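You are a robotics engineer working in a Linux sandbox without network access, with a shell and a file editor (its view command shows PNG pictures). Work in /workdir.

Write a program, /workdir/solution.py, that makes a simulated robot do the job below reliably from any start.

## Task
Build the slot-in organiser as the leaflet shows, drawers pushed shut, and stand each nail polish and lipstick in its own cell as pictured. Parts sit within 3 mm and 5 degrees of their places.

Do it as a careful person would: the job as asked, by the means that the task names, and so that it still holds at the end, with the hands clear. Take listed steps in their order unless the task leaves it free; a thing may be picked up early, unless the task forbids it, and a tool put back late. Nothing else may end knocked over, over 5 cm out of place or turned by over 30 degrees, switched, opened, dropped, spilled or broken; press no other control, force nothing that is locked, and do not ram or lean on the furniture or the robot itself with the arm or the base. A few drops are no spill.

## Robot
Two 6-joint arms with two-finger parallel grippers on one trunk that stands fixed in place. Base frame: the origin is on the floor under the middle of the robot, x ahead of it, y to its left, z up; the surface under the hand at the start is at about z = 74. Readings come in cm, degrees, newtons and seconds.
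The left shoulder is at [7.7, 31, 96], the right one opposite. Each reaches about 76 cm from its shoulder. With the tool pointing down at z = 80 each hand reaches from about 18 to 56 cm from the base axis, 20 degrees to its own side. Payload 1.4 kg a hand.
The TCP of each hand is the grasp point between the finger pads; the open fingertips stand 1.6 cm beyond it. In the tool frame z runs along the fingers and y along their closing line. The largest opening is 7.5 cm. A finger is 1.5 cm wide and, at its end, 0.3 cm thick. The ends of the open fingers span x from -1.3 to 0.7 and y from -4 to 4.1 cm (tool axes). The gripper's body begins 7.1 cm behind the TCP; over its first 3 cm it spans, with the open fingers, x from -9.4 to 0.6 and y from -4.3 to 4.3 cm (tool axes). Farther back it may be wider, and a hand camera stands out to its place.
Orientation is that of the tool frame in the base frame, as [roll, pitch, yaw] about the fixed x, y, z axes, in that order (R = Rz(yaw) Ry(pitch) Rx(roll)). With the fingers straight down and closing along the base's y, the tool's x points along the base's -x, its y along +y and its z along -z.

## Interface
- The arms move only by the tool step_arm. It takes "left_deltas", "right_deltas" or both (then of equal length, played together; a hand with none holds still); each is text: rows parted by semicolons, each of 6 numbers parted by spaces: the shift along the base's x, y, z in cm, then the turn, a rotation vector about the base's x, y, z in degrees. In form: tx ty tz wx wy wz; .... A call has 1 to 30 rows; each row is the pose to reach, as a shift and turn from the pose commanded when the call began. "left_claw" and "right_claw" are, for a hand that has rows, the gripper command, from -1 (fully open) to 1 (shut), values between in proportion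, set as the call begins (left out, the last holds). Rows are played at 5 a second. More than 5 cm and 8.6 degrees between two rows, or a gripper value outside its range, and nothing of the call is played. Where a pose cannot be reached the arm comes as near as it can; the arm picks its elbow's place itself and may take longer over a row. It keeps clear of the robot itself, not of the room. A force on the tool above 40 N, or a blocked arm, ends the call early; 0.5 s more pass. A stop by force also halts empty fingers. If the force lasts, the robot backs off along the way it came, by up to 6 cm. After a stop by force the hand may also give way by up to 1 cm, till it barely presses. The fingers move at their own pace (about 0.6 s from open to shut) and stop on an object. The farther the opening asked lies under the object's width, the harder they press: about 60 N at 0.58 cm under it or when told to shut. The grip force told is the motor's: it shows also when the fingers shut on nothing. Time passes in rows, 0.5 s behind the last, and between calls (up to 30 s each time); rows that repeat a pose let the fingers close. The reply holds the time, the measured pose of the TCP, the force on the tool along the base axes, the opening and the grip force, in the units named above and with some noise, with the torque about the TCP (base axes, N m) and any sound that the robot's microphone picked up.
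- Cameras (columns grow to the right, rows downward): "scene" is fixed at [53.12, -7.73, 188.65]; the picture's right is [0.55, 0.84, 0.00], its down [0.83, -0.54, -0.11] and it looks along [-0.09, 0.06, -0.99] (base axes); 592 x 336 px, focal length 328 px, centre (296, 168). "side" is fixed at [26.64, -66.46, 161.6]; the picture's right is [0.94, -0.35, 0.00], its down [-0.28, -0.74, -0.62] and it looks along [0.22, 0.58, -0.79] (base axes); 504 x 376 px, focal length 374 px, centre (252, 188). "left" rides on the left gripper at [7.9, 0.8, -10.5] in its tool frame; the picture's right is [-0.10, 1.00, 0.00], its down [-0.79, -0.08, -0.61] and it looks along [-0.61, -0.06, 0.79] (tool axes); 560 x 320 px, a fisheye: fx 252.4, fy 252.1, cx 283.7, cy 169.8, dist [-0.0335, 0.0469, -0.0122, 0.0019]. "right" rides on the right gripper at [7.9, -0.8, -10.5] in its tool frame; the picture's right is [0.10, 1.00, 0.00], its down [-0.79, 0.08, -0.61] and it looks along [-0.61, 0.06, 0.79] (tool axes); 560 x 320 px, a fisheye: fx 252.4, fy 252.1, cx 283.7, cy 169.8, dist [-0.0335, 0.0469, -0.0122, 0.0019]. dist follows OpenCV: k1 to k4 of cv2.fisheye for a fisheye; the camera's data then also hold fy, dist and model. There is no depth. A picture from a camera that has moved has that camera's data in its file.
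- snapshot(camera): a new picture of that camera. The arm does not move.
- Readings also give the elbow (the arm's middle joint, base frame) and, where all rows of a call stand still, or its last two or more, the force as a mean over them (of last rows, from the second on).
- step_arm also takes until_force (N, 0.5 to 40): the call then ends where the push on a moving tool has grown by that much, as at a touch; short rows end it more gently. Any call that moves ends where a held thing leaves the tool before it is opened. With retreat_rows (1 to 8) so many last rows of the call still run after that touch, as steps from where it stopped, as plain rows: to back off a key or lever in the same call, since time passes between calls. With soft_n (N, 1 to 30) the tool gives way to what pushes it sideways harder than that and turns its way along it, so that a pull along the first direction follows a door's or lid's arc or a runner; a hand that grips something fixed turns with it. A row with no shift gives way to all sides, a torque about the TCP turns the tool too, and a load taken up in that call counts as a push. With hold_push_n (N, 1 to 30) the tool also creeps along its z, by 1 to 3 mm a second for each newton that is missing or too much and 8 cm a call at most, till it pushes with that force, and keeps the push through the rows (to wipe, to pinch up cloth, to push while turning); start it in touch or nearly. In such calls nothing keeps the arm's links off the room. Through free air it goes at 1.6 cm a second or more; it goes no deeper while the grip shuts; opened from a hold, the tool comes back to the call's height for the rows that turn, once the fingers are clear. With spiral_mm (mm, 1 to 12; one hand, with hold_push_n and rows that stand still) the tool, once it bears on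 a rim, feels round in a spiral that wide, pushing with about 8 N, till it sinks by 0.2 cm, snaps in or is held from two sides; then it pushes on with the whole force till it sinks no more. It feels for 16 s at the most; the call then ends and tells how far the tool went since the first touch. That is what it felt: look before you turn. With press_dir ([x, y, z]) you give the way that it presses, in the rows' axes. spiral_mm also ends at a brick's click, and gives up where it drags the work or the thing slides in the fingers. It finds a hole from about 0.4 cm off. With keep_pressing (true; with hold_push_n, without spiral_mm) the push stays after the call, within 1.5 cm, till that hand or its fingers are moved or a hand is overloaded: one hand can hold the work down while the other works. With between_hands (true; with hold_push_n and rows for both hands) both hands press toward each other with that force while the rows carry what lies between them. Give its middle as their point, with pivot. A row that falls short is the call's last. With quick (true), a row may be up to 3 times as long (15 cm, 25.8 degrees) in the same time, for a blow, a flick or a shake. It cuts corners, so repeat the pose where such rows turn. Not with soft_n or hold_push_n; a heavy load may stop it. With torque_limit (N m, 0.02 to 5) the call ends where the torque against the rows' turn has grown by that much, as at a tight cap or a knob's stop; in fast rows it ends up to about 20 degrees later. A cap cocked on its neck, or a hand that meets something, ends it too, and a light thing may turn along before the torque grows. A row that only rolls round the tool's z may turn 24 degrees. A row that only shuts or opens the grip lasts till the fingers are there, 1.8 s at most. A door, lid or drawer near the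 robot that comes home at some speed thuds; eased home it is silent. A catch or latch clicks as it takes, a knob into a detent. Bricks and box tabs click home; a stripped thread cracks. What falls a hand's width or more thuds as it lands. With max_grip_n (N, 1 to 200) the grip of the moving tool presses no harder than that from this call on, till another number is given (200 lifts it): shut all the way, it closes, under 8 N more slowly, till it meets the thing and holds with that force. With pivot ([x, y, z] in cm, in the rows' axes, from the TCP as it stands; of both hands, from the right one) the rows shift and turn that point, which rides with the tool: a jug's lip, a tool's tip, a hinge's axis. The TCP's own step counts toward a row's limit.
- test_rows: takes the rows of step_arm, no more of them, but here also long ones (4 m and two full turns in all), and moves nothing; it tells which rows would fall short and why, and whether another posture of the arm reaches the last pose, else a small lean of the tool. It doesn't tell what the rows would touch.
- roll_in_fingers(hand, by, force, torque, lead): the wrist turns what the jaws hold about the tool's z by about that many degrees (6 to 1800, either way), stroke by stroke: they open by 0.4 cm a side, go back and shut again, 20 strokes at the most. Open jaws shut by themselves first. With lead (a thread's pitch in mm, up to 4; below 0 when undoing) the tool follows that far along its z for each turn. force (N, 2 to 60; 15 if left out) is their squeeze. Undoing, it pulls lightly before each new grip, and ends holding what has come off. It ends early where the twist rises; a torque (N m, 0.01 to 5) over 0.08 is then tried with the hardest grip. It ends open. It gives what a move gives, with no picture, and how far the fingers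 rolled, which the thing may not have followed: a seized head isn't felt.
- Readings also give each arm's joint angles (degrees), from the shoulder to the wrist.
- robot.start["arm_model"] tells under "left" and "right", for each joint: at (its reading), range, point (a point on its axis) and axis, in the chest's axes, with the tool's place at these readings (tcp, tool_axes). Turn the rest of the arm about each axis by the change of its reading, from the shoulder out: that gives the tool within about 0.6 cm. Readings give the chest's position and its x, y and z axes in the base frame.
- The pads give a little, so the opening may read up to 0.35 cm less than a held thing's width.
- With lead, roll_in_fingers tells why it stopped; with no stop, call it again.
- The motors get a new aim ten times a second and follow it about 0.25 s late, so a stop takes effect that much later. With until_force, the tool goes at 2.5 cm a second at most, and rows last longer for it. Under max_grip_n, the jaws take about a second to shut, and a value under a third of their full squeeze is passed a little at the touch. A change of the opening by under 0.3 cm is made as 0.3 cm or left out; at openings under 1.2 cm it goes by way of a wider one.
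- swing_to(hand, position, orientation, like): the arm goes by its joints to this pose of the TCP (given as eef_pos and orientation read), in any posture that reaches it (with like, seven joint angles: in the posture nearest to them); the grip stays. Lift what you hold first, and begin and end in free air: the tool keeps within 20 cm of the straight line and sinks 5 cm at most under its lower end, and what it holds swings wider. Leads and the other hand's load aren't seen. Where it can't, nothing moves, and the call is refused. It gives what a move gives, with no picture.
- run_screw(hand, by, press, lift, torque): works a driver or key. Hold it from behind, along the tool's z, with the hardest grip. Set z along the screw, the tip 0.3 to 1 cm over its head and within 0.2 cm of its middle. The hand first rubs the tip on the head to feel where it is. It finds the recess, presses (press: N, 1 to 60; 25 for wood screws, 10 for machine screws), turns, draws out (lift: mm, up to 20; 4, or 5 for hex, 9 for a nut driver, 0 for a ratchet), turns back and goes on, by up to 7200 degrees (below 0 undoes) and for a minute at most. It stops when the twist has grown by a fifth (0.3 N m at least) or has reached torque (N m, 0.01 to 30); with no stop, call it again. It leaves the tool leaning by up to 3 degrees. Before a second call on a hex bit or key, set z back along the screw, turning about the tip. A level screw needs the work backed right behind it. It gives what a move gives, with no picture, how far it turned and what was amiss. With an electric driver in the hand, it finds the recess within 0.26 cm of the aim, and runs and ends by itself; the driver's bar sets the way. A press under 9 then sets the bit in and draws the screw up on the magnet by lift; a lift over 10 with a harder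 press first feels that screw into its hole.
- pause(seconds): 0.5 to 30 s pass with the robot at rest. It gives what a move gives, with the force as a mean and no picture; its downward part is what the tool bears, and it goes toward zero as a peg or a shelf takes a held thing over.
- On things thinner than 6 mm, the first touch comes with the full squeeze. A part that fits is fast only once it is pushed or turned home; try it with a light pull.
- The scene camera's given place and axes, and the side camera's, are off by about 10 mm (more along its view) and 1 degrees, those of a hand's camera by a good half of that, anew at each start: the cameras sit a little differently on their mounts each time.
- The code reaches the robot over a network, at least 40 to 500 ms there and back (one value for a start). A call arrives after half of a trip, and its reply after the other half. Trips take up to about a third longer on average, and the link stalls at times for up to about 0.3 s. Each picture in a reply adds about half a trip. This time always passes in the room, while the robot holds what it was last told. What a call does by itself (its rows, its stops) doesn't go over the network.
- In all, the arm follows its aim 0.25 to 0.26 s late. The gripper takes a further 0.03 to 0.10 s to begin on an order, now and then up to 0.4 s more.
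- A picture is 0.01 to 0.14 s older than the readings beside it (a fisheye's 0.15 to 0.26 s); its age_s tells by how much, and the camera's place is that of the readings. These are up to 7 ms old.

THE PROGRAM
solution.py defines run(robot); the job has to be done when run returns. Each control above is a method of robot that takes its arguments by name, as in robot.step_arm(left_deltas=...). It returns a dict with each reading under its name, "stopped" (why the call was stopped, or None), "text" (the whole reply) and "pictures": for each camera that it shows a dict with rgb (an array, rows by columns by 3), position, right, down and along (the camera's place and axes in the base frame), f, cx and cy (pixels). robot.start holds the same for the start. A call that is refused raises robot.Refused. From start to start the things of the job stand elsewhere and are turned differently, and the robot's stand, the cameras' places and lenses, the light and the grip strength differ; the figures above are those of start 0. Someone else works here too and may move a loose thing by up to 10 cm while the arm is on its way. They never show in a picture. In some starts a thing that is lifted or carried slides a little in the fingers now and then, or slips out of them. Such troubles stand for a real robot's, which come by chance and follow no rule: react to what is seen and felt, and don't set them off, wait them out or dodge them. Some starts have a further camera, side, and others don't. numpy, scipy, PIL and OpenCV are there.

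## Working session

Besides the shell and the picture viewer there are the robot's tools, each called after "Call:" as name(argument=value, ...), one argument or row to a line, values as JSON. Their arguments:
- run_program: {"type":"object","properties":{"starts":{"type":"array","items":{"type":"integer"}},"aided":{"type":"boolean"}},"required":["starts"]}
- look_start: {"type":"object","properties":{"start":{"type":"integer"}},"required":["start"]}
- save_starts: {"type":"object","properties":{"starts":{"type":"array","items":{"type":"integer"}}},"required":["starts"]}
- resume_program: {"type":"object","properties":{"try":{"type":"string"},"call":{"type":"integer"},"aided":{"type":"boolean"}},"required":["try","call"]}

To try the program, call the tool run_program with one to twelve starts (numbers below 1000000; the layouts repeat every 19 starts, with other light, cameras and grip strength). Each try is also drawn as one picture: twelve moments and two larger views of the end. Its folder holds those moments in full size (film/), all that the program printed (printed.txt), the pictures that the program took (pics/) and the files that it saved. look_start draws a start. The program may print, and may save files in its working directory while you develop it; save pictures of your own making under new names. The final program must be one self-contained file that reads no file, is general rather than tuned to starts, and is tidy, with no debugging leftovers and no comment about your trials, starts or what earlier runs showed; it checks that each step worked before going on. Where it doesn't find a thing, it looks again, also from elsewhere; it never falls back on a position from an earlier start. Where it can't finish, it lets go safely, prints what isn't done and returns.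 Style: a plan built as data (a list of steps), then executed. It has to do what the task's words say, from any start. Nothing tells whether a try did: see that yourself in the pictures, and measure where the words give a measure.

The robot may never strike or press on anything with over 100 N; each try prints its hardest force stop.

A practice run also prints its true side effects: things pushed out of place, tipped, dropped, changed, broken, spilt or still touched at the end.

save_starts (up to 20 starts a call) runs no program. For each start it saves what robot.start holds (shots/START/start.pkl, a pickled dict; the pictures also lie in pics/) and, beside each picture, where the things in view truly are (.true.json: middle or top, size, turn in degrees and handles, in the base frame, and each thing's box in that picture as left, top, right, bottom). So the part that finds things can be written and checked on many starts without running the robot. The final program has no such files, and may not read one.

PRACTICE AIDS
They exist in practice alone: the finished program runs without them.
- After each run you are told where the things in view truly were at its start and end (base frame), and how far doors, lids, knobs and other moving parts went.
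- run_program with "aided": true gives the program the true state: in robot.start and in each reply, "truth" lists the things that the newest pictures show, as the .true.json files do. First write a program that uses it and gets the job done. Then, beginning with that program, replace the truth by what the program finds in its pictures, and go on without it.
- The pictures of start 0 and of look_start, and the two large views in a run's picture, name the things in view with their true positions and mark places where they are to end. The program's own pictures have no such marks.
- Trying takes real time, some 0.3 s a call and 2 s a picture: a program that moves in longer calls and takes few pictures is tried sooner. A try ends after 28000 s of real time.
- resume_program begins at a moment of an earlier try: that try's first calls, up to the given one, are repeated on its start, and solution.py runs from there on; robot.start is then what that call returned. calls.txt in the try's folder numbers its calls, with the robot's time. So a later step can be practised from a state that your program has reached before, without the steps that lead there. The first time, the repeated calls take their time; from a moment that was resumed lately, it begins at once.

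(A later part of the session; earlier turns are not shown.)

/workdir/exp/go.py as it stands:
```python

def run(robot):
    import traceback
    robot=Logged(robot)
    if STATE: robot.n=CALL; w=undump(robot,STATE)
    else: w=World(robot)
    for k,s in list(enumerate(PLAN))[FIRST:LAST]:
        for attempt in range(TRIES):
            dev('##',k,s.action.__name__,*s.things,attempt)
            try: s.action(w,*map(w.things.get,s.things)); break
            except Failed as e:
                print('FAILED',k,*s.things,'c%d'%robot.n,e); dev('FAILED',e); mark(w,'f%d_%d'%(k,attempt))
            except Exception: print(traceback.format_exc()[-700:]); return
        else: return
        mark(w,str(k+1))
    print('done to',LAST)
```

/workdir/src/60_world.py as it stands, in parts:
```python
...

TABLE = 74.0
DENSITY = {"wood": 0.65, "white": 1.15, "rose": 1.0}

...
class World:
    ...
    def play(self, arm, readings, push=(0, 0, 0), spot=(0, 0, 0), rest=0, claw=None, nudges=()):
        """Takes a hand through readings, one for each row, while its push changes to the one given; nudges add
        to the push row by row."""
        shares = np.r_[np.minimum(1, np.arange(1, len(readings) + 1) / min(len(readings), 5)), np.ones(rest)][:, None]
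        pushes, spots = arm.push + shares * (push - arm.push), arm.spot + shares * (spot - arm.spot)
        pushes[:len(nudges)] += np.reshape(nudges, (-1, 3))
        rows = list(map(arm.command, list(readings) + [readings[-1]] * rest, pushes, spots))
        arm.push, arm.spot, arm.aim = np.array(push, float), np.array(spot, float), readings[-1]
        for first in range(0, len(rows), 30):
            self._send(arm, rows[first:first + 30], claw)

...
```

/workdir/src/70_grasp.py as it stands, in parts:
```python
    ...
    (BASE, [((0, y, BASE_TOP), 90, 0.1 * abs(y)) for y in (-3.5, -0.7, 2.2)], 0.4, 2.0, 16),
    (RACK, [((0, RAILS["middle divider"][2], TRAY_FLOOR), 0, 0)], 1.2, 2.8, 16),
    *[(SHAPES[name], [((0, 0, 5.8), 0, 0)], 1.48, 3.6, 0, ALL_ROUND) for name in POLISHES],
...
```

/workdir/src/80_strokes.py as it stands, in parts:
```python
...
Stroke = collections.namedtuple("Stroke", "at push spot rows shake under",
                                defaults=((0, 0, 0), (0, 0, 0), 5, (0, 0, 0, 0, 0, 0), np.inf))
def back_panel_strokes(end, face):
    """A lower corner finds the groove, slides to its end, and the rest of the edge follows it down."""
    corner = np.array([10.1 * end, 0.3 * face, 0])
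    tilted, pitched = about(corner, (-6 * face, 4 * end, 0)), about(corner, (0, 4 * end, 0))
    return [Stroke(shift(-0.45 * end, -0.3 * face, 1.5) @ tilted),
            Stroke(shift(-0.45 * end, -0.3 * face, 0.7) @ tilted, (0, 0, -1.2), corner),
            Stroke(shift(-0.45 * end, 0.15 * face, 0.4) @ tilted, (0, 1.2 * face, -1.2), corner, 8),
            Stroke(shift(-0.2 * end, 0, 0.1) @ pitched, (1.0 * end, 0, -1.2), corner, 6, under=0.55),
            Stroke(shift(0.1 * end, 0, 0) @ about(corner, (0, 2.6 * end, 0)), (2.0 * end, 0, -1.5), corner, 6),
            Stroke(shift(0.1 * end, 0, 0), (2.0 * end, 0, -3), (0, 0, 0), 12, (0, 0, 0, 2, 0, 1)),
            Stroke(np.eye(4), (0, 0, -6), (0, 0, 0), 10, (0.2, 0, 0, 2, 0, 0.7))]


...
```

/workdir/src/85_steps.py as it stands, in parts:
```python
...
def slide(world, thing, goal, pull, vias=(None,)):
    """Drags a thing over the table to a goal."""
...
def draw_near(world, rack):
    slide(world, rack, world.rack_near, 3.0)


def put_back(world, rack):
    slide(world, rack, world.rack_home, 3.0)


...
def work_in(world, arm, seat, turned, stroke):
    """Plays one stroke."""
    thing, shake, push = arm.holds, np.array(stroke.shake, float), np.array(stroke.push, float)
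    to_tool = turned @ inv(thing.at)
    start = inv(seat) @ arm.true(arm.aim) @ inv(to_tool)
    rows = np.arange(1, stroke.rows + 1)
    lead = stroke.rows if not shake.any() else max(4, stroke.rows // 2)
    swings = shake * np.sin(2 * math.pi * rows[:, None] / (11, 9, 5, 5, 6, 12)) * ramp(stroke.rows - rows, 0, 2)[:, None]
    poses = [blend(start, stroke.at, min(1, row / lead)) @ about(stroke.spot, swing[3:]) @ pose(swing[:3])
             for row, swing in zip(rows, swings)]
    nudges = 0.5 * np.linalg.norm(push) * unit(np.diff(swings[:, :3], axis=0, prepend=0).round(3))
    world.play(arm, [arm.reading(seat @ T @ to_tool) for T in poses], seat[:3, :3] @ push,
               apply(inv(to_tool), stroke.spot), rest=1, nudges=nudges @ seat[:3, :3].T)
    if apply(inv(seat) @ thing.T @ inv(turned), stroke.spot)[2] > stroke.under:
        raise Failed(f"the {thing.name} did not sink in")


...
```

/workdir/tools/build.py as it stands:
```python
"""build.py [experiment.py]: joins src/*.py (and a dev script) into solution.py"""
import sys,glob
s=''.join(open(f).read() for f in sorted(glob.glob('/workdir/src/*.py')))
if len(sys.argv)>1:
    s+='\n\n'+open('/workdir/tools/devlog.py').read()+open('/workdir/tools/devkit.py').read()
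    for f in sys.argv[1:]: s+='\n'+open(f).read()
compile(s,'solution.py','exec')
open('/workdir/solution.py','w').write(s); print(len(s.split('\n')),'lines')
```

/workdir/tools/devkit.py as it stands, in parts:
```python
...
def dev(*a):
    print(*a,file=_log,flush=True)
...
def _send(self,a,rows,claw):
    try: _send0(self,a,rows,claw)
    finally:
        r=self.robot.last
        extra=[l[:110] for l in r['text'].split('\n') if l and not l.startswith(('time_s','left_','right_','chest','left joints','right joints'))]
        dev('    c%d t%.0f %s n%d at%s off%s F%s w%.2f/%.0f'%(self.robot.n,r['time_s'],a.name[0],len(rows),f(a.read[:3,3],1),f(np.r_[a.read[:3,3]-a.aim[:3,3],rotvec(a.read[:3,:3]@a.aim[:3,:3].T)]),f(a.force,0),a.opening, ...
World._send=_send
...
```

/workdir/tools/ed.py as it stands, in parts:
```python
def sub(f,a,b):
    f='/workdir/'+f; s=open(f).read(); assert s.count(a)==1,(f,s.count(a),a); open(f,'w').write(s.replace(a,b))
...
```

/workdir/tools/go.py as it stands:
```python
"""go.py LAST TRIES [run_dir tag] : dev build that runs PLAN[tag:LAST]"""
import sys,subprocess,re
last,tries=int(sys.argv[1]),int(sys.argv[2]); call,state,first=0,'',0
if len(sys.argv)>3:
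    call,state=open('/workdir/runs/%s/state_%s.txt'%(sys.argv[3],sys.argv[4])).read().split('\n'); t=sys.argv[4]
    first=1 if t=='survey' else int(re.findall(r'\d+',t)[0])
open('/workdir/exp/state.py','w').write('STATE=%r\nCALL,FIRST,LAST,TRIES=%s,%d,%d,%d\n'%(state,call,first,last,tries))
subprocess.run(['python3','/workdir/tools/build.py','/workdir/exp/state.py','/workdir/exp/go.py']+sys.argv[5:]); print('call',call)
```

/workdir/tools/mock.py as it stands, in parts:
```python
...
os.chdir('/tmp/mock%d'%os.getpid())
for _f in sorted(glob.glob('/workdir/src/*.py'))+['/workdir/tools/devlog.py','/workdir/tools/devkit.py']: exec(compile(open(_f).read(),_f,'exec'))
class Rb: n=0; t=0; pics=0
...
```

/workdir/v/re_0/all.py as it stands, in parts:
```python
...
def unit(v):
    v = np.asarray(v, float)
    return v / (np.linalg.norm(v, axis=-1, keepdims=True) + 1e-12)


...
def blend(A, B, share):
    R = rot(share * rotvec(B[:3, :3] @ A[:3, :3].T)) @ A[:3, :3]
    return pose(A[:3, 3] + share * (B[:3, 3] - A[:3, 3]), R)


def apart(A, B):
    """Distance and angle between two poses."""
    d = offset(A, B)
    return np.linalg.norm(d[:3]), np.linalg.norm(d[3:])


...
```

```bash
cd /workdir && cat runs/015_start0/dev.txt | cut -c1-230
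```

```text
## 2 set_base base 0
    c14 t37 r n19 at[51.7 -6.1 82.4] off[-0.13 0.04 0.01 -0.0 0.1 -0.1] F[-1 -1 0] w7.49/0
  L15 0.3s r[0.36 -0.14 0.22 0.1 0.2 -0.2] | bas 0.93/400 redlip 0.81/11 yelpol 0.51/10 rac 1.00/16
     truth bas err[-0.63 0.07 -0.00] yaw 14.4/14 tilt 0.0/0 redlip err[-0.61 0.36 0.00] yaw 0.0/39 tilt 0.0/0
    c16 t39 r n4 at[51.5 -6.2 82.0] off[-0.31 -0.04 -0.31 -0.4 0.4 0.2] F[-1 0 -0] w1.98/0
    c17 t42 r n9 at[51.5 -5.8 78.6] off[0.01 -0.13 -0.05 -0.0 -0.2 0.1] F[0 -0 1] w1.98/0
  L18 0.2s r[0.05 0.01 0.00 0.0 0.1 0.0] | bas 0.90/435 rac 1.00/11
     truth bas err[-0.64 0.11 -0.00] yaw 14.3/14 tilt 0.0/0 redlip err[-0.82 0.34 -0.00] yaw -0.0/39 tilt 0.0/0
    c19 t43 r n5 at[51.2 -5.7 77.5] off[-0.33 -0.18 0.05 -0.4 0.7 0.1] F[-1 -2 4] w1.98/0
    c20 t46 r n4 at[51.4 -5.6 77.5] off[-0.15 -0.13 0.06 -0.3 0.6 -0.3] F[-2 -1 4] w0.38/20
    c21 t52 r n30 at[37.5 -0.5 77.5] off[0.63 -1.24 -0.03 -2.5 -0.5 5.2] F[2 -2 3] w0.42/23
    c22 t53 r n4 at[36.8 0.2 77.5] off[-0.03 -0.57 -0.04 -1.6 0.2 1.5] F[3 -1 4] w0.38/20
    c23 t55 r n3 at[36.8 0.1 77.5] off[0.02 -0.10 0.04 0.0 0.1 0.2] F[-1 -1 1] w0.38/20
    c24 t56 r n2 at[36.8 -0.0 77.6] off[-0.04 -0.24 0.11 -0.4 0.2 0.2] F[0 -1 0] w1.98/0
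    c25 t58 r n10 at[36.5 0.3 83.0] off[0.06 -0.07 -0.07 -0.0 -0.0 -0.0] F[-0 -1 -1] w1.98/0
  L26 0.4s r[-0.21 -0.02 -0.04 1.0 0.4 0.4] | bas 0.97/398 rac 0.94/34 pinlip 0.92/59 oralip 0.95/45 yelpol 0.63/69 rigdiv 0.83/8
     truth bas err[-0.37 0.27 -0.00] yaw -88.4/-88 tilt 0.0/0
== 3 call 26 cpu 4
## 3 draw_near rack 0
    c27 t65 r n24 at[21.1 -42.4 103.2] off[0.16 0.11 0.15 -0.1 -0.1 0.2] F[0 0 1] w1.98/0
    c28 t70 l n22 at[53.8 12.3 88.3] off[0.03 -0.03 0.02 -0.3 -0.1 0.0] F[-1 1 -0] w7.49/0
  L29 0.2s l[-0.11 -0.65 -0.27 1.3 0.3 0.2] | redlip 0.75/42 rac 0.94/45 londiv 0.96/27 rigdiv 0.93/49 rigsid 0.99/18 oralip 0.98/42 bacpan 0.86/5
     truth redlip err[-0.36 0.18 -0.01] yaw 0.0/39 tilt 0.0/0
    c30 t72 l n4 at[53.9 12.3 88.3] off[0.04 -0.02 0.01 -0.3 -0.1 -0.1] F[0 1 1] w3.99/0
    c31 t74 l n10 at[55.0 11.9 84.1] off[0.05 -0.01 0.06 -0.0 -0.1 -0.1] F[0 0 1] w3.99/0
  L32 0.2s l[-0.18 -0.04 -0.07 -0.2 0.0 0.1] | redlip 0.67/56 rac 0.95/48 rigsid 1.00/26 londiv 0.95/36 rigdiv 0.92/60 oralip 0.94/54 bacpan 1.00/5
     truth redlip err[-0.32 0.22 -0.02] yaw 0.0/39 tilt 0.0/0
    c33 t77 l n10 at[55.1 12.2 80.9] off[0.00 0.04 -0.06 -0.2 0.2 -0.0] F[0 1 -1] w3.99/0
    c34 t79 l n4 at[55.1 12.1 80.5] off[-0.01 0.02 -0.40 -0.2 0.0 0.0] F[2 -1 0] w2.13/60
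    c35 t80 l n5 at[55.0 12.2 82.2] off[-0.04 0.06 -0.18 0.1 0.3 -0.0] F[-1 0 -1] w2.13/60
    c36 t87 l n30 at[43.3 46.9 90.2] off[4.50 -7.27 7.29 1.6 0.2 -50.0] F[1 -1 -1] w2.13/59
    c37 t90 l n14 at[38.8 54.2 82.9] off[-0.01 0.01 0.02 0.3 0.1 0.2] F[0 -0 0] w2.13/60
  L38 0.0s l[-0.00 0.00 0.00 0.0 -0.0 -0.0] | redlip 0.84/44  grip[0.21 -0.01 0.15 0.0 -0.9 -0.0]
     truth redlip err[-0.28 0.60 -0.12] yaw 120.2/-81 tilt 1.3/0
    c39 t92 l n5 at[38.7 54.0 81.2] off[-0.17 -0.03 0.01 -0.2 0.1 -0.1] F[-0 -0 -0] w2.13/60
    c40 t94 l n5 at[38.7 54.1 80.7] off[-0.16 0.01 -0.09 0.0 -0.1 -0.1] F[0 1 0] w2.13/60
    c41 t95 l n3 at[38.7 54.1 80.7] off[-0.02 0.01 0.03 -0.1 -0.1 0.0] F[-0 0 -1] w2.13/60
    c42 t96 l n2 at[38.7 54.1 80.7] off[-0.02 0.02 0.03 -0.1 -0.1 0.0] F[-0 0 0] w3.34/0
    c43 t99 l n10 at[38.5 54.1 84.6] off[-0.17 -0.02 -0.11 -0.1 -0.1 -0.1] F[0 1 -0] w3.34/0
  L44 0.1s l[-0.09 0.04 -0.14 -0.2 0.9 -0.0] | redlip 0.77/54
     truth redlip err[-0.35 0.63 -0.00] yaw 119.9/-81 tilt 0.0/0
    c45 t105 l n30 at[45.6 29.7 84.1] off[-1.08 3.41 0.14 -0.5 0.4 20.6] F[-4 -0 0] w3.34/0
    c46 t107 l n7 at[46.7 26.5 83.8] off[0.05 0.13 -0.15 0.1 0.1 0.2] F[-0 0 -0] w3.34/0
  L47 0.2s l[0.02 0.24 -0.03 -0.5 0.6 -0.1] | rac 0.96/29 rigdiv 0.94/14 lefdiv 1.00/47 londiv 0.95/102 middiv 1.00/41 rigsid 0.93/83 lefsid 0.94/74
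     truth rigdiv err[-0.37 0.08 0.01] yaw -90.5/-90 tilt 0.3/0
    c48 t109 l n4 at[46.7 26.4 83.7] off[0.04 0.09 -0.23 0.1 0.0 0.0] F[0 -0 -0] w2.74/0
    c49 t112 l n10 at[46.3 26.3 79.7] off[-0.12 -0.04 -0.23 -0.1 0.2 -0.1] F[-3 1 0] w2.74/0
  L50 0.2s l[-0.04 -0.00 -0.09 -0.3 0.0 0.1] | rac 0.98/31 rigdiv 0.65/21 lefdiv 1.00/52 londiv 0.93/123 middiv 0.99/50 rigsid 0.85/99 lefsid 0.90/75
     truth rigdiv err[-0.38 0.22 -0.00] yaw -90.4/-90 tilt 0.2/0
    c51 t115 l n11 at[45.8 26.3 76.0] off[-0.54 -0.13 0.04 -0.4 1.2 -0.0] F[-3 0 5] w2.74/0
    c52 t117 l n4 at[46.3 26.2 76.0] off[-0.05 -0.15 0.03 -0.6 -0.0 -0.2] F[-1 -0 2] w1.37/38
    c53 t119 l n10 at[42.3 25.9 76.1] off[1.32 -0.24 0.04 -0.7 -2.3 -0.4] F[6 -1 2] w1.37/39
    c54 t120 l n3 at[42.7 25.9 76.2] off[0.35 0.01 0.09 0.3 0.0 -0.1] F[2 0 -1] w1.37/38
    c55 t122 l n2 at[42.8 25.9 76.2] off[0.46 0.04 0.11 0.2 -0.2 -0.1] F[1 0 1] w2.74/0
    c56 t124 l n10 at[42.6 26.1 81.7] off[-0.03 0.12 -0.01 0.1 0.3 0.2] F[0 0 -0] w2.74/0
  L57 0.2s l[-0.02 -0.05 0.11 0.0 0.0 0.0] | rac 1.00/30 rigdiv 0.85/27 lefdiv 1.00/50 londiv 0.95/110 middiv 1.00/52 rigsid 0.90/91 lefsid 0.97/79
     truth rigdiv err[-0.42 0.12 0.00] yaw -90.4/-90 tilt 0.2/0
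    c58 t126 l n4 at[42.6 26.4 83.8] off[-0.17 0.19 -0.09 0.0 0.0 0.1] F[-0 0 -1] w2.74/0
  L59 0.2s l[-0.03 0.00 -0.04 -0.0 -0.1 0.0] | rac 0.96/29 rigdiv 0.88/27 lefdiv 1.00/45 londiv 0.96/99 middiv 1.00/42 rigsid 0.92/83 lefsid 0.96/72
     truth rigdiv err[-0.43 0.19 -0.01] yaw -90.4/-90 tilt 0.0/0
    c60 t129 l n10 at[42.8 26.3 80.0] off[0.04 0.05 0.12 -0.1 -0.1 0.2] F[-1 -1 0] w2.74/0
  L61 0.2s l[0.03 0.02 -0.01 -0.0 0.0 -0.0] | rac 1.00/30 rigdiv 0.85/20 lefdiv 1.00/54 londiv 0.94/123 middiv 0.95/49 rigsid 0.84/97 lefsid 0.94/77
     truth rigdiv err[-0.45 0.21 -0.01] yaw -90.4/-90 tilt 0.2/0
    c62 t132 l n11 at[42.2 26.2 76.0] off[-0.49 0.06 -0.04 -0.2 1.1 0.5] F[-1 0 4] w2.74/0
    c63 t134 l n4 at[42.7 26.2 76.0] off[-0.01 0.03 -0.04 -0.2 0.1 0.3] F[1 0 3] w1.29/31
    c64 t135 l n4 at[41.7 26.3 76.0] off[0.69 -0.05 -0.03 -0.4 -1.3 -0.2] F[3 -0 3] w1.29/31
    c65 t137 l n3 at[42.0 26.2 76.1] off[0.24 -0.06 0.13 0.0 -0.7 -0.2] F[0 0 0] w1.29/31
    c66 t138 l n2 at[42.2 26.2 76.2] off[0.48 -0.11 0.17 -0.1 -1.1 -0.3] F[0 0 -1] w2.77/0
    c67 t140 l n10 at[42.2 26.3 81.7] off[0.10 0.07 0.05 -0.0 0.1 -0.0] F[0 -0 0] w2.77/0
  L68 0.3s l[0.01 -0.03 -0.00 0.1 0.0 0.0] | rac 0.96/29 rigdiv 0.84/23 lefdiv 1.00/49 londiv 0.95/111 middiv 1.00/51 rigsid 0.78/87 lefsid 0.89/81
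     truth rigdiv err[-0.38 0.10 -0.00] yaw -90.4/-90 tilt 0.6/0
== 4 call 68 cpu 7
## 4 fit_in back panel 0
    c69 t147 l n30 at[58.5 25.4 86.8] off[-0.01 0.00 -0.03 0.0 0.1 0.1] F[-2 0 -0] w2.77/0
    c70 t148 l n1 at[58.5 25.5 86.8] off[-0.01 0.01 -0.01 0.0 0.1 0.1] F[-2 0 0] w2.77/0
  L71 0.2s l[0.19 0.36 0.34 -0.4 1.1 -0.4] | bacpan 0.81/97 rac 0.60/48 rigsid 1.00/54 lefsid 0.71/39 londiv 0.94/87 rigdiv 0.96/47 lefdiv 0.96/39
     truth bacpan err[-0.38 -0.09 -0.00] yaw -90.0/-90 tilt 3.1/5
    c72 t150 l n4 at[58.4 25.5 86.5] off[-0.13 0.02 -0.33 0.1 0.4 0.2] F[-0 0 -0] w2.39/0
    c73 t152 l n9 at[58.6 26.1 83.3] off[-0.01 -0.02 0.05 -0.0 0.1 0.2] F[1 -0 -0] w2.39/0
  L74 0.2s l[0.07 0.04 0.03 -0.0 -0.0 -0.1] | bacpan 0.97/108 rac 0.57/43 lefsid 0.67/37 rigsid 0.99/61 londiv 0.94/106 lefdiv 0.89/49 rigdiv 0.94/58
     truth bacpan err[-0.37 -0.25 -0.00] yaw -89.9/-90 tilt 3.6/5
    c75 t155 l n9 at[59.1 26.2 80.4] off[-0.02 -0.07 -0.11 0.1 0.1 0.0] F[-1 0 0] w2.39/0
    c76 t156 l n4 at[59.0 26.2 80.3] off[-0.14 -0.07 -0.14 0.2 0.3 -0.0] F[-1 -1 2] w0.53/60
    c77 t159 l n8 at[58.8 26.2 82.0] off[-0.06 -0.05 -0.15 0.1 0.2 -0.2] F[-0 -0 -2] w0.53/60
    c78 t166 l n30 at[42.2 -0.8 86.7] off[-0.09 -0.01 2.94 -0.1 0.2 -0.0] F[2 -2 0] w0.53/60
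    c79 t167 l n5 at[42.2 -0.9 83.8] off[-0.08 -0.07 0.08 -0.2 0.0 -0.1] F[0 -0 -0] w0.53/60
    c80 t176 r n30 at[28.4 -5.2 98.7] off[1.82 -1.83 4.46 5.3 5.1 -5.5] F[-0 1 -0] w1.98/0
    c81 t178 r n7 at[26.4 -3.3 94.2] off[-0.15 0.10 -0.05 0.2 0.1 0.1] F[0 0 1] w1.98/0
    c82 t179 r n2 at[26.4 -3.3 94.1] off[-0.11 0.12 -0.10 -0.0 -0.0 0.2] F[-1 1 1] w7.41/0
  L84 0.5s l[0.41 0.45 -0.17 -1.0 1.0 0.1] r[-0.45 -0.26 0.11 -1.4 0.1 -2.1] | bacpan 0.85/182 bas 0.97/391 rac 0.85/18 oralip 1.00/9 rigdiv 0.87/5 yelpol 0.63/44 londiv 0.69/10  grip[0.33 -0.00 -0.63 0.1 1.5 0.2]
     truth bacpan err[-0.53 0.05 -0.04] yaw -88.3/92 tilt 7.1/7 bas err[-0.50 0.10 -0.02] yaw -88.1/-88 tilt 0.1/0
    c85 t181 l n5 at[41.6 -0.9 83.1] off[-0.01 -0.06 -0.21 0.1 0.2 -0.2] F[1 -2 -1] w0.53/60
  L87 0.5s l[-0.09 -0.13 0.08 -0.0 0.0 0.2] r[-0.00 -0.05 0.02 0.0 -0.0 -0.1] | bacpan 0.83/178 bas 0.98/330 rac 0.89/16 oralip 1.00/9 rigdiv 0.96/5 yelpol 0.66/44 londiv 0.66/10  grip[-0.05 -0.00 -0.02 -0.0 -0.3 -0.1]
     truth bacpan err[-0.44 0.22 -0.12] yaw -88.8/91 tilt 7.2/7 bas err[-0.47 0.13 -0.01] yaw -88.1/-88 tilt 0.1/0
    c88 t183 l n4 at[41.7 -0.8 83.4] off[-0.12 0.01 -0.07 0.0 0.2 -0.2] F[-1 1 -1] w0.53/60
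  L90 0.5s l[-0.01 0.02 -0.04 -0.1 -0.0 -0.0] r[-0.02 0.00 -0.02 0.0 0.0 -0.0] | bacpan 0.83/180 bas 0.97/337 rac 0.85/16 oralip 1.00/9 rigdiv 0.85/5 yelpol 0.65/45 londiv 0.69/10  grip[-0.01 0.00 0.03 -0.0 -0.0 0.0]
     truth bacpan err[-0.50 0.15 -0.02] yaw -88.4/92 tilt 7.1/7 bas err[-0.48 0.13 -0.02] yaw -88.1/-88 tilt 0.1/0
    c91 t186 l n6 at[41.7 -0.8 82.4] off[-0.07 0.00 -0.13 -0.3 0.7 0.1] F[0 0 0] w0.53/60
   stroke spot [0.47 0.13 0.53] want [0.45 0.30 0.70] rot [5.2 -4.2 0.1] want [6.0 -4.0 -0.0]
    c92 t188 l n9 at[41.2 -0.8 82.0] off[-0.16 0.03 -0.24 -0.2 1.0 0.4] F[2 0 -0] w0.53/60
   stroke spot [0.43 -0.50 0.14] want [0.45 -0.15 0.40] rot [5.0 -4.1 0.5] want [6.0 -4.0 -0.0]
    c93 t190 l n7 at[42.0 -0.3 81.8] off[-0.20 0.21 -0.13 0.5 0.5 0.5] F[-2 1 -1] w0.53/60
   stroke spot [-0.08 -0.34 0.06] want [0.20 0.00 0.10] rot [-0.5 -3.5 0.6] want [0.0 -4.0 0.0]
    c94 t192 l n7 at[42.0 -0.1 81.5] off[-0.14 0.35 -0.16 0.7 0.6 0.6] F[-0 -1 -0] w0.53/60
   stroke spot [-0.53 -0.30 -0.04] want [-0.10 0.00 0.00] rot [-0.6 -1.9 0.6] want [0.0 -2.6 0.0]
    c95 t195 l n13 at[42.0 -0.1 81.1] off[-0.14 0.56 -0.13 0.8 0.8 0.5] F[-1 0 2] w0.53/60
   stroke spot [-0.75 -0.21 -0.13] want [-0.10 0.00 0.00] rot [-0.8 0.8 0.5] want [0.0 0.0 0.0]
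    c96 t195 l n11 at[42.0 -0.1 81.1] off[-0.15 0.66 -0.13 0.8 0.8 0.5] F[-1 0 2] w0.53/60
   stroke spot [-0.75 -0.21 -0.13] want [0.00 0.00 0.00] rot [-0.8 0.8 0.5] want [0.0 0.0 0.0]
```

View /workdir/runs/015_start0/film.png

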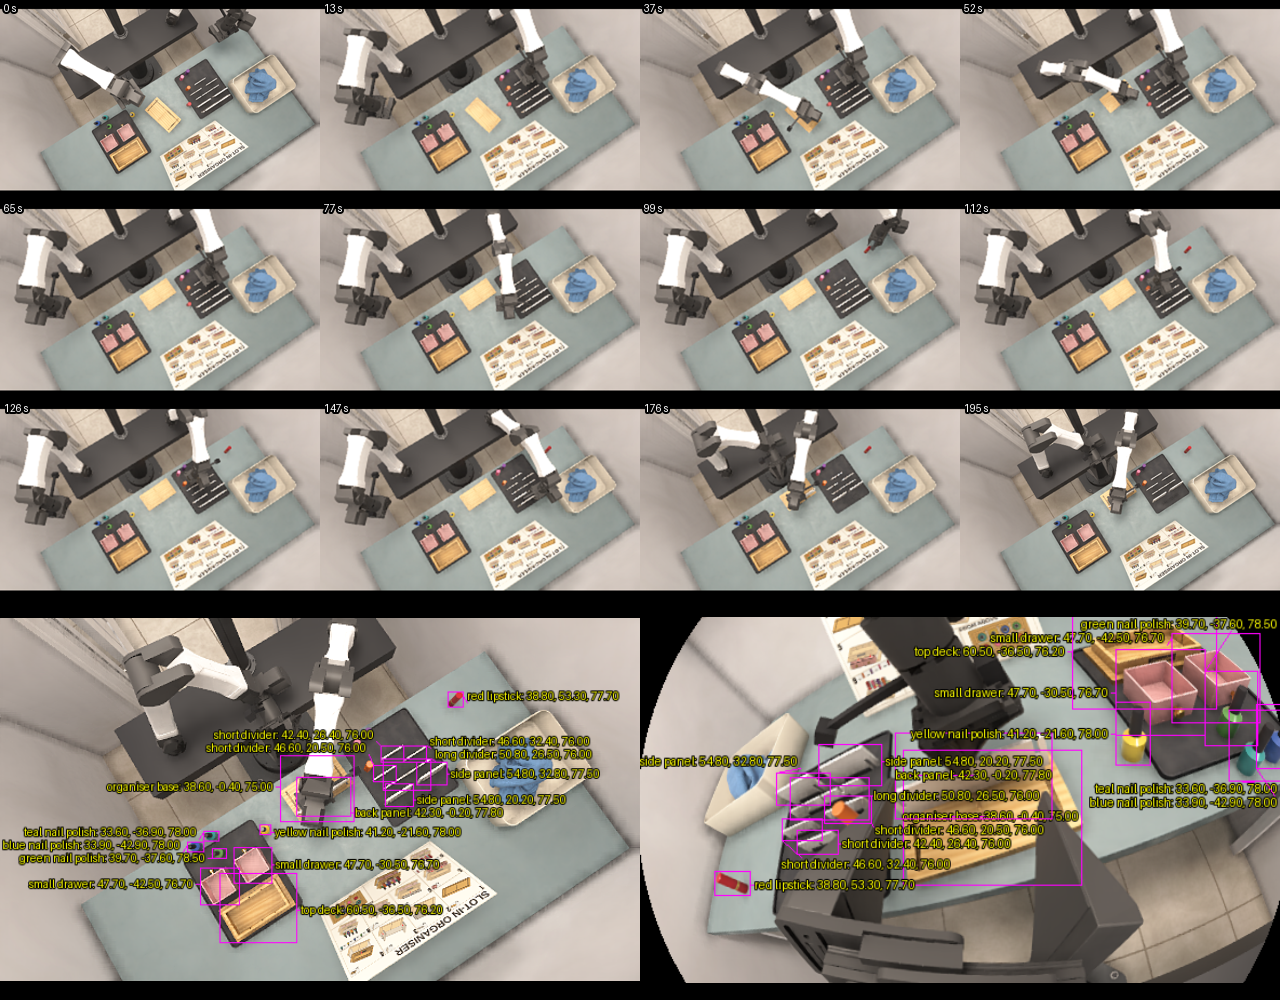

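```bash
cd /workdir && python3 - <<'E'
import sys; sys.path.insert(0,'tools')
from ed import *
sub('src/60_world.py','''        rows = list(map(arm.command, list(readings) + [readings[-1]] * rest, pushes, spots))
''','''        rows = [arm.sent]
        for T in map(arm.command, list(readings) + [readings[-1]] * rest, pushes, spots):
            count = 1 + int(max(np.array(apart(rows[-1], T)) / LONGEST_ROW))
            rows += [blend(rows[-1], T, (k + 1) / count) for k in range(count)]
''')
sub('src/60_world.py','for first in range(0, len(rows), 30):','for first in range(1, len(rows), 30):')
sub('src/60_world.py','TABLE = 74.0\n','TABLE, LONGEST_ROW = 74.0, (4.8, 8.3)\n')
sub('src/85_steps.py','nudges = 0.5 * np.linalg.norm(push) * unit(','nudges = min(0.8, 0.5 * np.linalg.norm(push)) * unit(')
sub('src/70_grasp.py','0, 0)], 1.2, 2.8, 16)','0, 0)], 1.4, 3.0, 16)')
sub('src/80_strokes.py','(2.0 * end, 0, -1.5), corner, 6)','(1.2 * end, 0, -1.5), corner, 6)')
sub('src/80_strokes.py','(2.0 * end, 0, -3), (0, 0, 0), 12','(1.2 * end, 0, -3), (0, 0, 0), 12')
sub('src/80_strokes.py','Stroke(np.eye(4), (0, 0, -6), (0, 0, 0), 10, (0.2, 0, 0, 2, 0, 0.7))]','Stroke(np.eye(4), (0, 0, -5), (0, 0, 0), 10, (0.1, 0, 0, 1, 0, 0.5))]')
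sub('src/85_steps.py','slide(world, rack, world.rack_near, 3.0)','slide(world, rack, world.rack_near, 5.5)')
sub('src/85_steps.py','slide(world, rack, world.rack_home, 3.0)','slide(world, rack, world.rack_home, 5.5)')
# quieter log
sub('tools/devkit.py',"        dev('    c%d t%.0f %s n%d at%s off%s F%s w%.2f/%.0f'","        dev('    c%d t%.0f %s n%d at%s off%s F%s w%.2f/%.0f'")
E
cat > tools/log.sh <<'E'
#!/bin/bash
# log.sh run step [all] : the dev log of one step, without plain moves unless asked
d=$(ls -d /workdir/runs/$1*|head -1)
awk -v s="$2" '/^## /{on=($2==s)} on' $d/dev.txt | if [ -n "$3" ]; then cat; else grep -v '^    c[0-9]* .*/[0-9]*$'; fi | sed 's/ | \(\([a-z]* [0-9.]*\/[0-9]* *\)\{1,3\}\)\([a-z]* [0-9.]*\/[0-9]* *\)*/ | \1/' | cut -c1-200
E
chmod +x tools/log.sh; python3 tools/go.py 7 1 015_start0 4
```

```text
2346 lines
call 68
```

Call:
resume_program(
  try="015_start0",
  call=68,
  aided=true,
)

```text
start 0: the program ran to its end; ended at 341 s after 94 calls; force stops 0; side effects: none; picture: runs/016_start0/film.png
truly, at the start (base frame, cm): organiser base middle [51.7, -5.2, 75.0], turned 14.0 degrees; back panel middle [63.7, 26.5, 77.5], turned -90.0 degrees; side panel middle [59.3, 32.8, 77.5], turned -90.0 degrees; side panel middle [59.3, 20.2, 77.5], turned -90.0 degrees; small drawer middle [47.7, -30.5, 76.7], turned -90.0 degrees; small drawer middle [47.7, -42.5, 76.7], turned -90.0 degrees; top deck middle [60.5, -36.5, 76.2], turned -90.0 degrees; long divider middle [54.9, 26.5, 76.0], turned -90.0 degrees; short divider middle [50.7, 32.5, 76.0], turned -90.0 degrees; short divider middle [50.7, 20.5, 76.0], turned -90.0 degrees; short divider middle [46.5, 26.5, 76.0], turned -90.0 degrees; teal nail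 polish middle [33.6, -36.9, 78.0], turned 130.0 degrees; yellow nail polish middle [41.2, -21.6, 78.0], turned -24.0 degrees; blue nail polish middle [33.9, -42.9, 78.0], turned -93.0 degrees; green nail polish middle [39.7, -37.6, 78.5], turned -81.0 degrees; red lipstick middle [55.0, 12.0, 77.7], turned 39.0 degrees
truly, at the end (base frame, cm): organiser base middle [38.0, -0.8, 75.0], turned -89.0 degrees; back panel middle [41.7, -0.7, 77.8], turned 91.0 degrees; side panel middle [37.9, 8.1, 77.8], turned 1.0 degrees; side panel middle [38.2, -9.7, 77.8], turned 1.0 degrees; small drawer middle [47.7, -30.5, 76.7], turned -90.0 degrees; small drawer middle [47.7, -42.5, 76.7], turned -90.0 degrees; top deck middle [60.5, -36.5, 76.2], turned -90.0 degrees; long divider middle [50.8, 26.5, 76.0], turned -90.0 degrees; short divider middle [46.6, 32.5, 76.0], turned -90.0 degrees; short divider middle [46.6, 20.5, 76.0], turned -90.0 degrees; short divider middle [42.4, 26.5, 76.0], turned -90.0 degrees; teal nail polish middle [33.6, -36.9, 78.0], turned 130.0 degrees; yellow nail polish middle [41.2, -21.6, 78.0], turned -24.0 degrees; blue nail polish middle [33.9, -42.9, 78.0], turned -93.0 degrees; green nail polish middle [39.7, -37.6, 78.5], turned -81.0 degrees; red lipstick middle [38.8, 53.3, 77.7], turned -81.0 degrees
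done to 7
```

```bash
cd /workdir; tools/log.sh 016 5; tools/log.sh 016 6; grep == runs/016_start0/dev.txt; tail -2 runs/016_start0/calls.txt | cut -c1-150; python3 tools/go.py 8 1 016_start0 7
```

```text
## 5 fit_in left side 0
  L103 0.2s l[-1.17 0.23 0.69 1.1 -0.7 0.4] | lefsid 0.96/81 rac 0.92/73 londiv 0.96/37 
     truth lefsid err[-0.61 -0.06 -0.03] yaw -90.6/-90 tilt 7.3/9
  L106 0.2s l[-0.05 0.00 -0.08 -0.1 0.2 0.1] | lefsid 0.89/51 rac 0.96/69 londiv 0.97/23 
     truth lefsid err[-0.62 -0.05 -0.03] yaw -90.7/-90 tilt 7.6/9
  L115 0.7s l[-0.27 1.28 -0.61 0.7 -1.2 -0.2] r[0.34 0.41 -0.18 1.0 -2.9 -3.1] | lefsid 0.93/66 bas 0.91/257 bacpan 0.92/185 grip[0.52 -0.02 -0.63 -0.1 -0.3 -0.1]
     truth lefsid err[-0.67 0.24 -0.14] yaw 2.6/3 tilt 7.1/7 bas err[-0.74 0.11 -0.03] yaw -87.5/-87 tilt 0.2/0
  L118 0.5s l[-0.03 0.07 -0.02 0.1 -0.0 -0.1] r[0.03 0.01 0.03 0.1 -0.1 -0.1] | lefsid 0.91/67 bas 0.93/252 bacpan 0.92/179 grip[0.03 -0.00 -0.02 0.1 -0.1 -0.1]
     truth lefsid err[-0.63 0.23 -0.11] yaw 2.6/3 tilt 6.3/6 bas err[-0.72 0.11 -0.03] yaw -87.6/-87 tilt 0.3/0
   stroke spot [1.13 -0.27 5.86] want [1.30 -0.30 5.90] rot [-6.0 0.3 0.2] want [-6.0 0.0 0.0]
   stroke spot [1.36 0.36 5.74] want [1.30 0.15 5.70] rot [-5.7 -0.1 0.2] want [-6.0 0.0 0.0]
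   stroke spot [1.01 0.12 4.94] want [1.30 0.00 5.20] rot [0.2 0.4 0.2] want [0.0 0.0 0.0]
   stroke spot [1.05 0.25 2.85] want [1.30 0.00 2.99] rot [0.6 4.4 -0.2] want [0.0 4.0 0.0]
   stroke spot [-0.46 0.06 2.43] want [-0.15 0.00 2.70] rot [-0.2 4.7 0.2] want [0.0 4.0 0.0]
   stroke spot [-0.38 0.21 1.80] want [0.00 0.00 2.20] rot [0.4 0.8 0.1] want [0.0 0.0 0.0]
   stroke spot [-0.17 0.13 0.25] want [0.00 0.00 0.60] rot [0.2 0.3 0.2] want [0.0 0.0 0.0]
   stroke spot [-0.05 0.17 -0.17] want [0.00 0.00 0.00] rot [0.3 0.2 -0.4] want [0.0 0.0 0.0]
   stroke spot [-0.25 0.13 -0.24] want [0.00 0.00 0.00] rot [0.3 0.2 -0.5] want [0.0 0.0 0.0]
  L129 0.5s l[-0.01 -0.09 -0.24 0.1 -0.1 0.1] r[-0.01 0.04 0.01 0.1 -0.1 -0.1] | lefsid 0.82/42 bas 0.95/313 bacpan 0.88/171 grip[-0.03 0.00 -0.00 0.1 0.2 -0.1]
     truth lefsid err[-0.70 0.20 -0.09] yaw 1.7/2 tilt 0.6/0 bas err[-0.63 0.22 -0.02] yaw -88.1/-88 tilt 0.4/0
== 6 call 132 cpu 9
## 6 fit_in right side 0
  L134 0.2s l[-0.70 -0.13 0.65 0.5 0.2 0.2] | rigsid 0.94/47 rac 0.99/47 londiv 0.89/58 
     truth rigsid err[-0.85 0.14 -0.05] yaw -90.4/-90 tilt 9.0/9
  L137 0.2s l[-0.02 -0.01 -0.02 -0.1 0.1 0.0] | rigsid 0.99/45 rac 0.98/46 londiv 0.89/76 
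     truth rigsid err[-0.87 0.23 -0.06] yaw -90.6/-90 tilt 8.7/9
  L145 0.5s l[-0.43 0.64 0.00 -0.7 0.2 -0.6] r[0.52 -0.22 -0.01 -0.2 1.8 -1.4] | rigsid 0.88/89 bas 0.95/324 bacpan 0.88/124 grip[0.44 0.01 -0.30 0.1 -0.6 0.1]
     truth rigsid err[-0.66 0.16 -0.01] yaw 2.9/3 tilt 5.7/6 bas err[-0.67 0.19 -0.02] yaw -87.8/-88 tilt 0.3/0
  L148 0.5s l[-0.07 0.04 -0.01 -0.0 -0.1 -0.1] r[0.05 0.03 0.01 0.1 -0.1 0.0] | rigsid 0.86/90 bas 0.96/320 bacpan 0.88/122 grip[0.07 -0.00 -0.02 -0.0 -0.2 0.0]
     truth rigsid err[-0.63 0.22 -0.06] yaw 2.5/2 tilt 6.2/6 bas err[-0.66 0.21 -0.02] yaw -87.7/-88 tilt 0.3/0
   stroke spot [0.91 0.03 5.24] want [1.30 -0.30 5.90] rot [-5.5 0.7 0.2] want [-6.0 0.0 0.0]
   stroke spot [1.00 0.31 5.31] want [1.30 0.15 5.70] rot [-5.6 0.6 0.1] want [-6.0 0.0 0.0]
   stroke spot [0.87 0.19 4.62] want [1.30 0.00 5.20] rot [0.5 0.7 -0.1] want [0.0 0.0 0.0]
   stroke spot [1.02 0.16 2.90] want [1.30 0.00 2.99] rot [0.3 4.1 -0.0] want [0.0 4.0 0.0]
   stroke spot [-0.36 0.03 2.25] want [-0.15 0.00 2.70] rot [0.2 4.7 -0.1] want [0.0 4.0 0.0]
   stroke spot [-0.29 0.05 1.67] want [0.00 0.00 2.20] rot [0.3 0.5 -0.2] want [0.0 0.0 0.0]
   stroke spot [-0.23 0.04 0.02] want [0.00 0.00 0.60] rot [-0.1 0.3 -0.1] want [0.0 0.0 0.0]
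   stroke spot [-0.27 0.22 -0.06] want [0.00 0.00 0.00] rot [0.7 0.4 -0.9] want [0.0 0.0 0.0]
   stroke spot [-0.41 0.17 -0.27] want [0.00 0.00 0.00] rot [0.6 0.3 -0.5] want [0.0 0.0 0.0]
  L159 0.4s l[-0.04 -0.08 -0.21 0.1 -0.3 0.2] r[0.01 0.05 0.03 0.1 0.0 0.0] | rigsid 0.75/49 bas 0.83/269 bacpan 0.93/70 grip[0.04 0.01 -0.02 0.1 -0.2 0.0]
     truth rigsid err[-0.53 0.19 -0.06] yaw 1.6/1 tilt 0.4/0 bas err[-0.67 0.18 -0.03] yaw -88.8/-89 tilt 0.3/0
== 7 call 162 cpu 12
== 5 call 101 cpu 6
== 6 call 132 cpu 9
== 7 call 162 cpu 12
161 338.0 s step_arm
162 340.5 s step_arm
2346 lines
call 162
```

Call:
resume_program(
  try="016_start0",
  call=162,
  aided=true,
)

```text
start 0: the program ran to its end; ended at 373 s after 12 calls; force stops 0; side effects: org deck is still touched; picture: runs/017_start0/film.png
truly, at the start (base frame, cm): organiser base middle [51.7, -5.2, 75.0], turned 14.0 degrees; back panel middle [63.7, 26.5, 77.5], turned -90.0 degrees; side panel middle [59.3, 32.8, 77.5], turned -90.0 degrees; side panel middle [59.3, 20.2, 77.5], turned -90.0 degrees; small drawer middle [47.7, -30.5, 76.7], turned -90.0 degrees; small drawer middle [47.7, -42.5, 76.7], turned -90.0 degrees; top deck middle [60.5, -36.5, 76.2], turned -90.0 degrees; long divider middle [54.9, 26.5, 76.0], turned -90.0 degrees; short divider middle [50.7, 32.5, 76.0], turned -90.0 degrees; short divider middle [50.7, 20.5, 76.0], turned -90.0 degrees; short divider middle [46.5, 26.5, 76.0], turned -90.0 degrees; teal nail polish middle [33.6, -36.9, 78.0], turned 130.0 degrees; yellow nail polish middle [41.2, -21.6, 78.0], turned -24.0 degrees; blue nail polish middle [33.9, -42.9, 78.0], turned -93.0 degrees; green nail polish middle [39.7, -37.6,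 78.5], turned -81.0 degrees; red lipstick middle [55.0, 12.0, 77.7], turned 39.0 degrees
truly, at the end (base frame, cm): organiser base middle [39.4, -1.2, 75.0], turned -85.0 degrees; back panel middle [48.4, 0.1, 74.3], turned 96.0 degrees; side panel middle [39.5, 8.0, 78.2], turned 5.0 degrees; side panel middle [38.9, -9.9, 78.3], turned 5.0 degrees; small drawer middle [47.7, -30.5, 76.7], turned -90.0 degrees; small drawer middle [47.7, -42.5, 76.7], turned -90.0 degrees; top deck middle [38.3, -0.7, 84.3], turned -88.0 degrees; long divider middle [50.8, 26.5, 76.0], turned -90.0 degrees; short divider middle [46.6, 32.5, 76.0], turned -90.0 degrees; short divider middle [46.6, 20.5, 76.0], turned -90.0 degrees; short divider middle [42.3, 26.5, 76.0], turned -90.0 degrees; teal nail polish middle [33.6, -36.9, 78.0], turned 130.0 degrees; yellow nail polish middle [41.2, -21.6, 78.0], turned -24.0 degrees; blue nail polish middle [33.9, -42.9, 78.0], turned -93.0 degrees; green nail polish middle [39.7, -37.6, 78.5], turned -81.0 degrees; red lipstick middle [38.8, 53.3, 77.7], turned -81.0 degrees
FAILED 7 deck c174 the base is not where it was
```

```bash
cd /workdir; tools/log.sh 017 7 all
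```

```text
## 7 fit_in deck 0
    c163 t347 r n30 at[52.8 -35.8 83.6] off[-3.33 0.89 -0.34 6.3 2.9 -19.8] F[-3 -0 0] w7.41/0
    c164 t348 r n7 at[56.1 -36.7 83.9] off[-0.03 0.03 -0.02 0.0 0.1 -0.1] F[-2 -0 -0] w7.41/0
  L165 0.3s r[-0.05 0.15 0.45 -1.9 -0.3 -0.5] | dec 0.97/275 tra 0.74/56 firdra 0.98/158 
     truth dec err[-0.48 0.02 0.00] yaw -90.7/-90 tilt 0.1/0
    c166 t351 r n4 at[56.0 -36.7 83.8] off[-0.11 0.03 -0.18 -0.0 0.5 0.2] F[-1 -0 1] w2.74/0
    c167 t353 r n9 at[56.2 -36.7 80.7] off[0.11 -0.05 0.27 -0.1 -0.3 -0.0] F[1 -0 -0] w2.74/0
  L168 0.3s r[0.01 0.13 0.03 -0.1 0.1 -0.1] | dec 0.92/301 tra 0.62/49 secdra 0.88/54 
     truth dec err[-0.57 0.03 0.01] yaw -90.7/-90 tilt 0.1/0
    c169 t356 r n9 at[56.0 -36.7 77.8] off[-0.10 -0.03 -0.14 -0.2 -0.2 0.1] F[-0 0 0] w2.74/0
    c170 t357 r n4 at[56.0 -36.7 77.8] off[-0.12 -0.05 -0.15 -0.1 0.0 0.1] F[-3 0 1] w0.80/60
    c171 t360 r n8 at[56.0 -36.7 79.4] off[-0.03 -0.01 -0.24 -0.1 0.1 -0.0] F[0 -0 -3] w0.80/60
    c172 t366 l n27 at[21.0 42.6 103.1] off[0.05 0.06 0.02 0.2 0.0 -0.1] F[0 1 0] w1.79/0
    c173 t371 r n24 at[33.6 -0.2 86.1] off[0.00 0.15 0.17 0.4 -0.3 -0.2] F[0 -1 -1] w0.80/60
  L174 0.2s r[0.04 0.02 0.09 -0.0 0.8 -0.6] | dec 0.93/250 rac 1.00/19  grip[-0.11 -0.01 -0.06 -0.5 -0.1 0.2]
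     truth dec err[-0.93 0.27 -0.13] yaw -88.3/-88 tilt 0.8/1 bas err[-2.07 0.58 -0.03] yaw -88.8/-85 tilt 0.3/0
FAILED the base is not where it was
== f7_0 call 174 cpu 4
```

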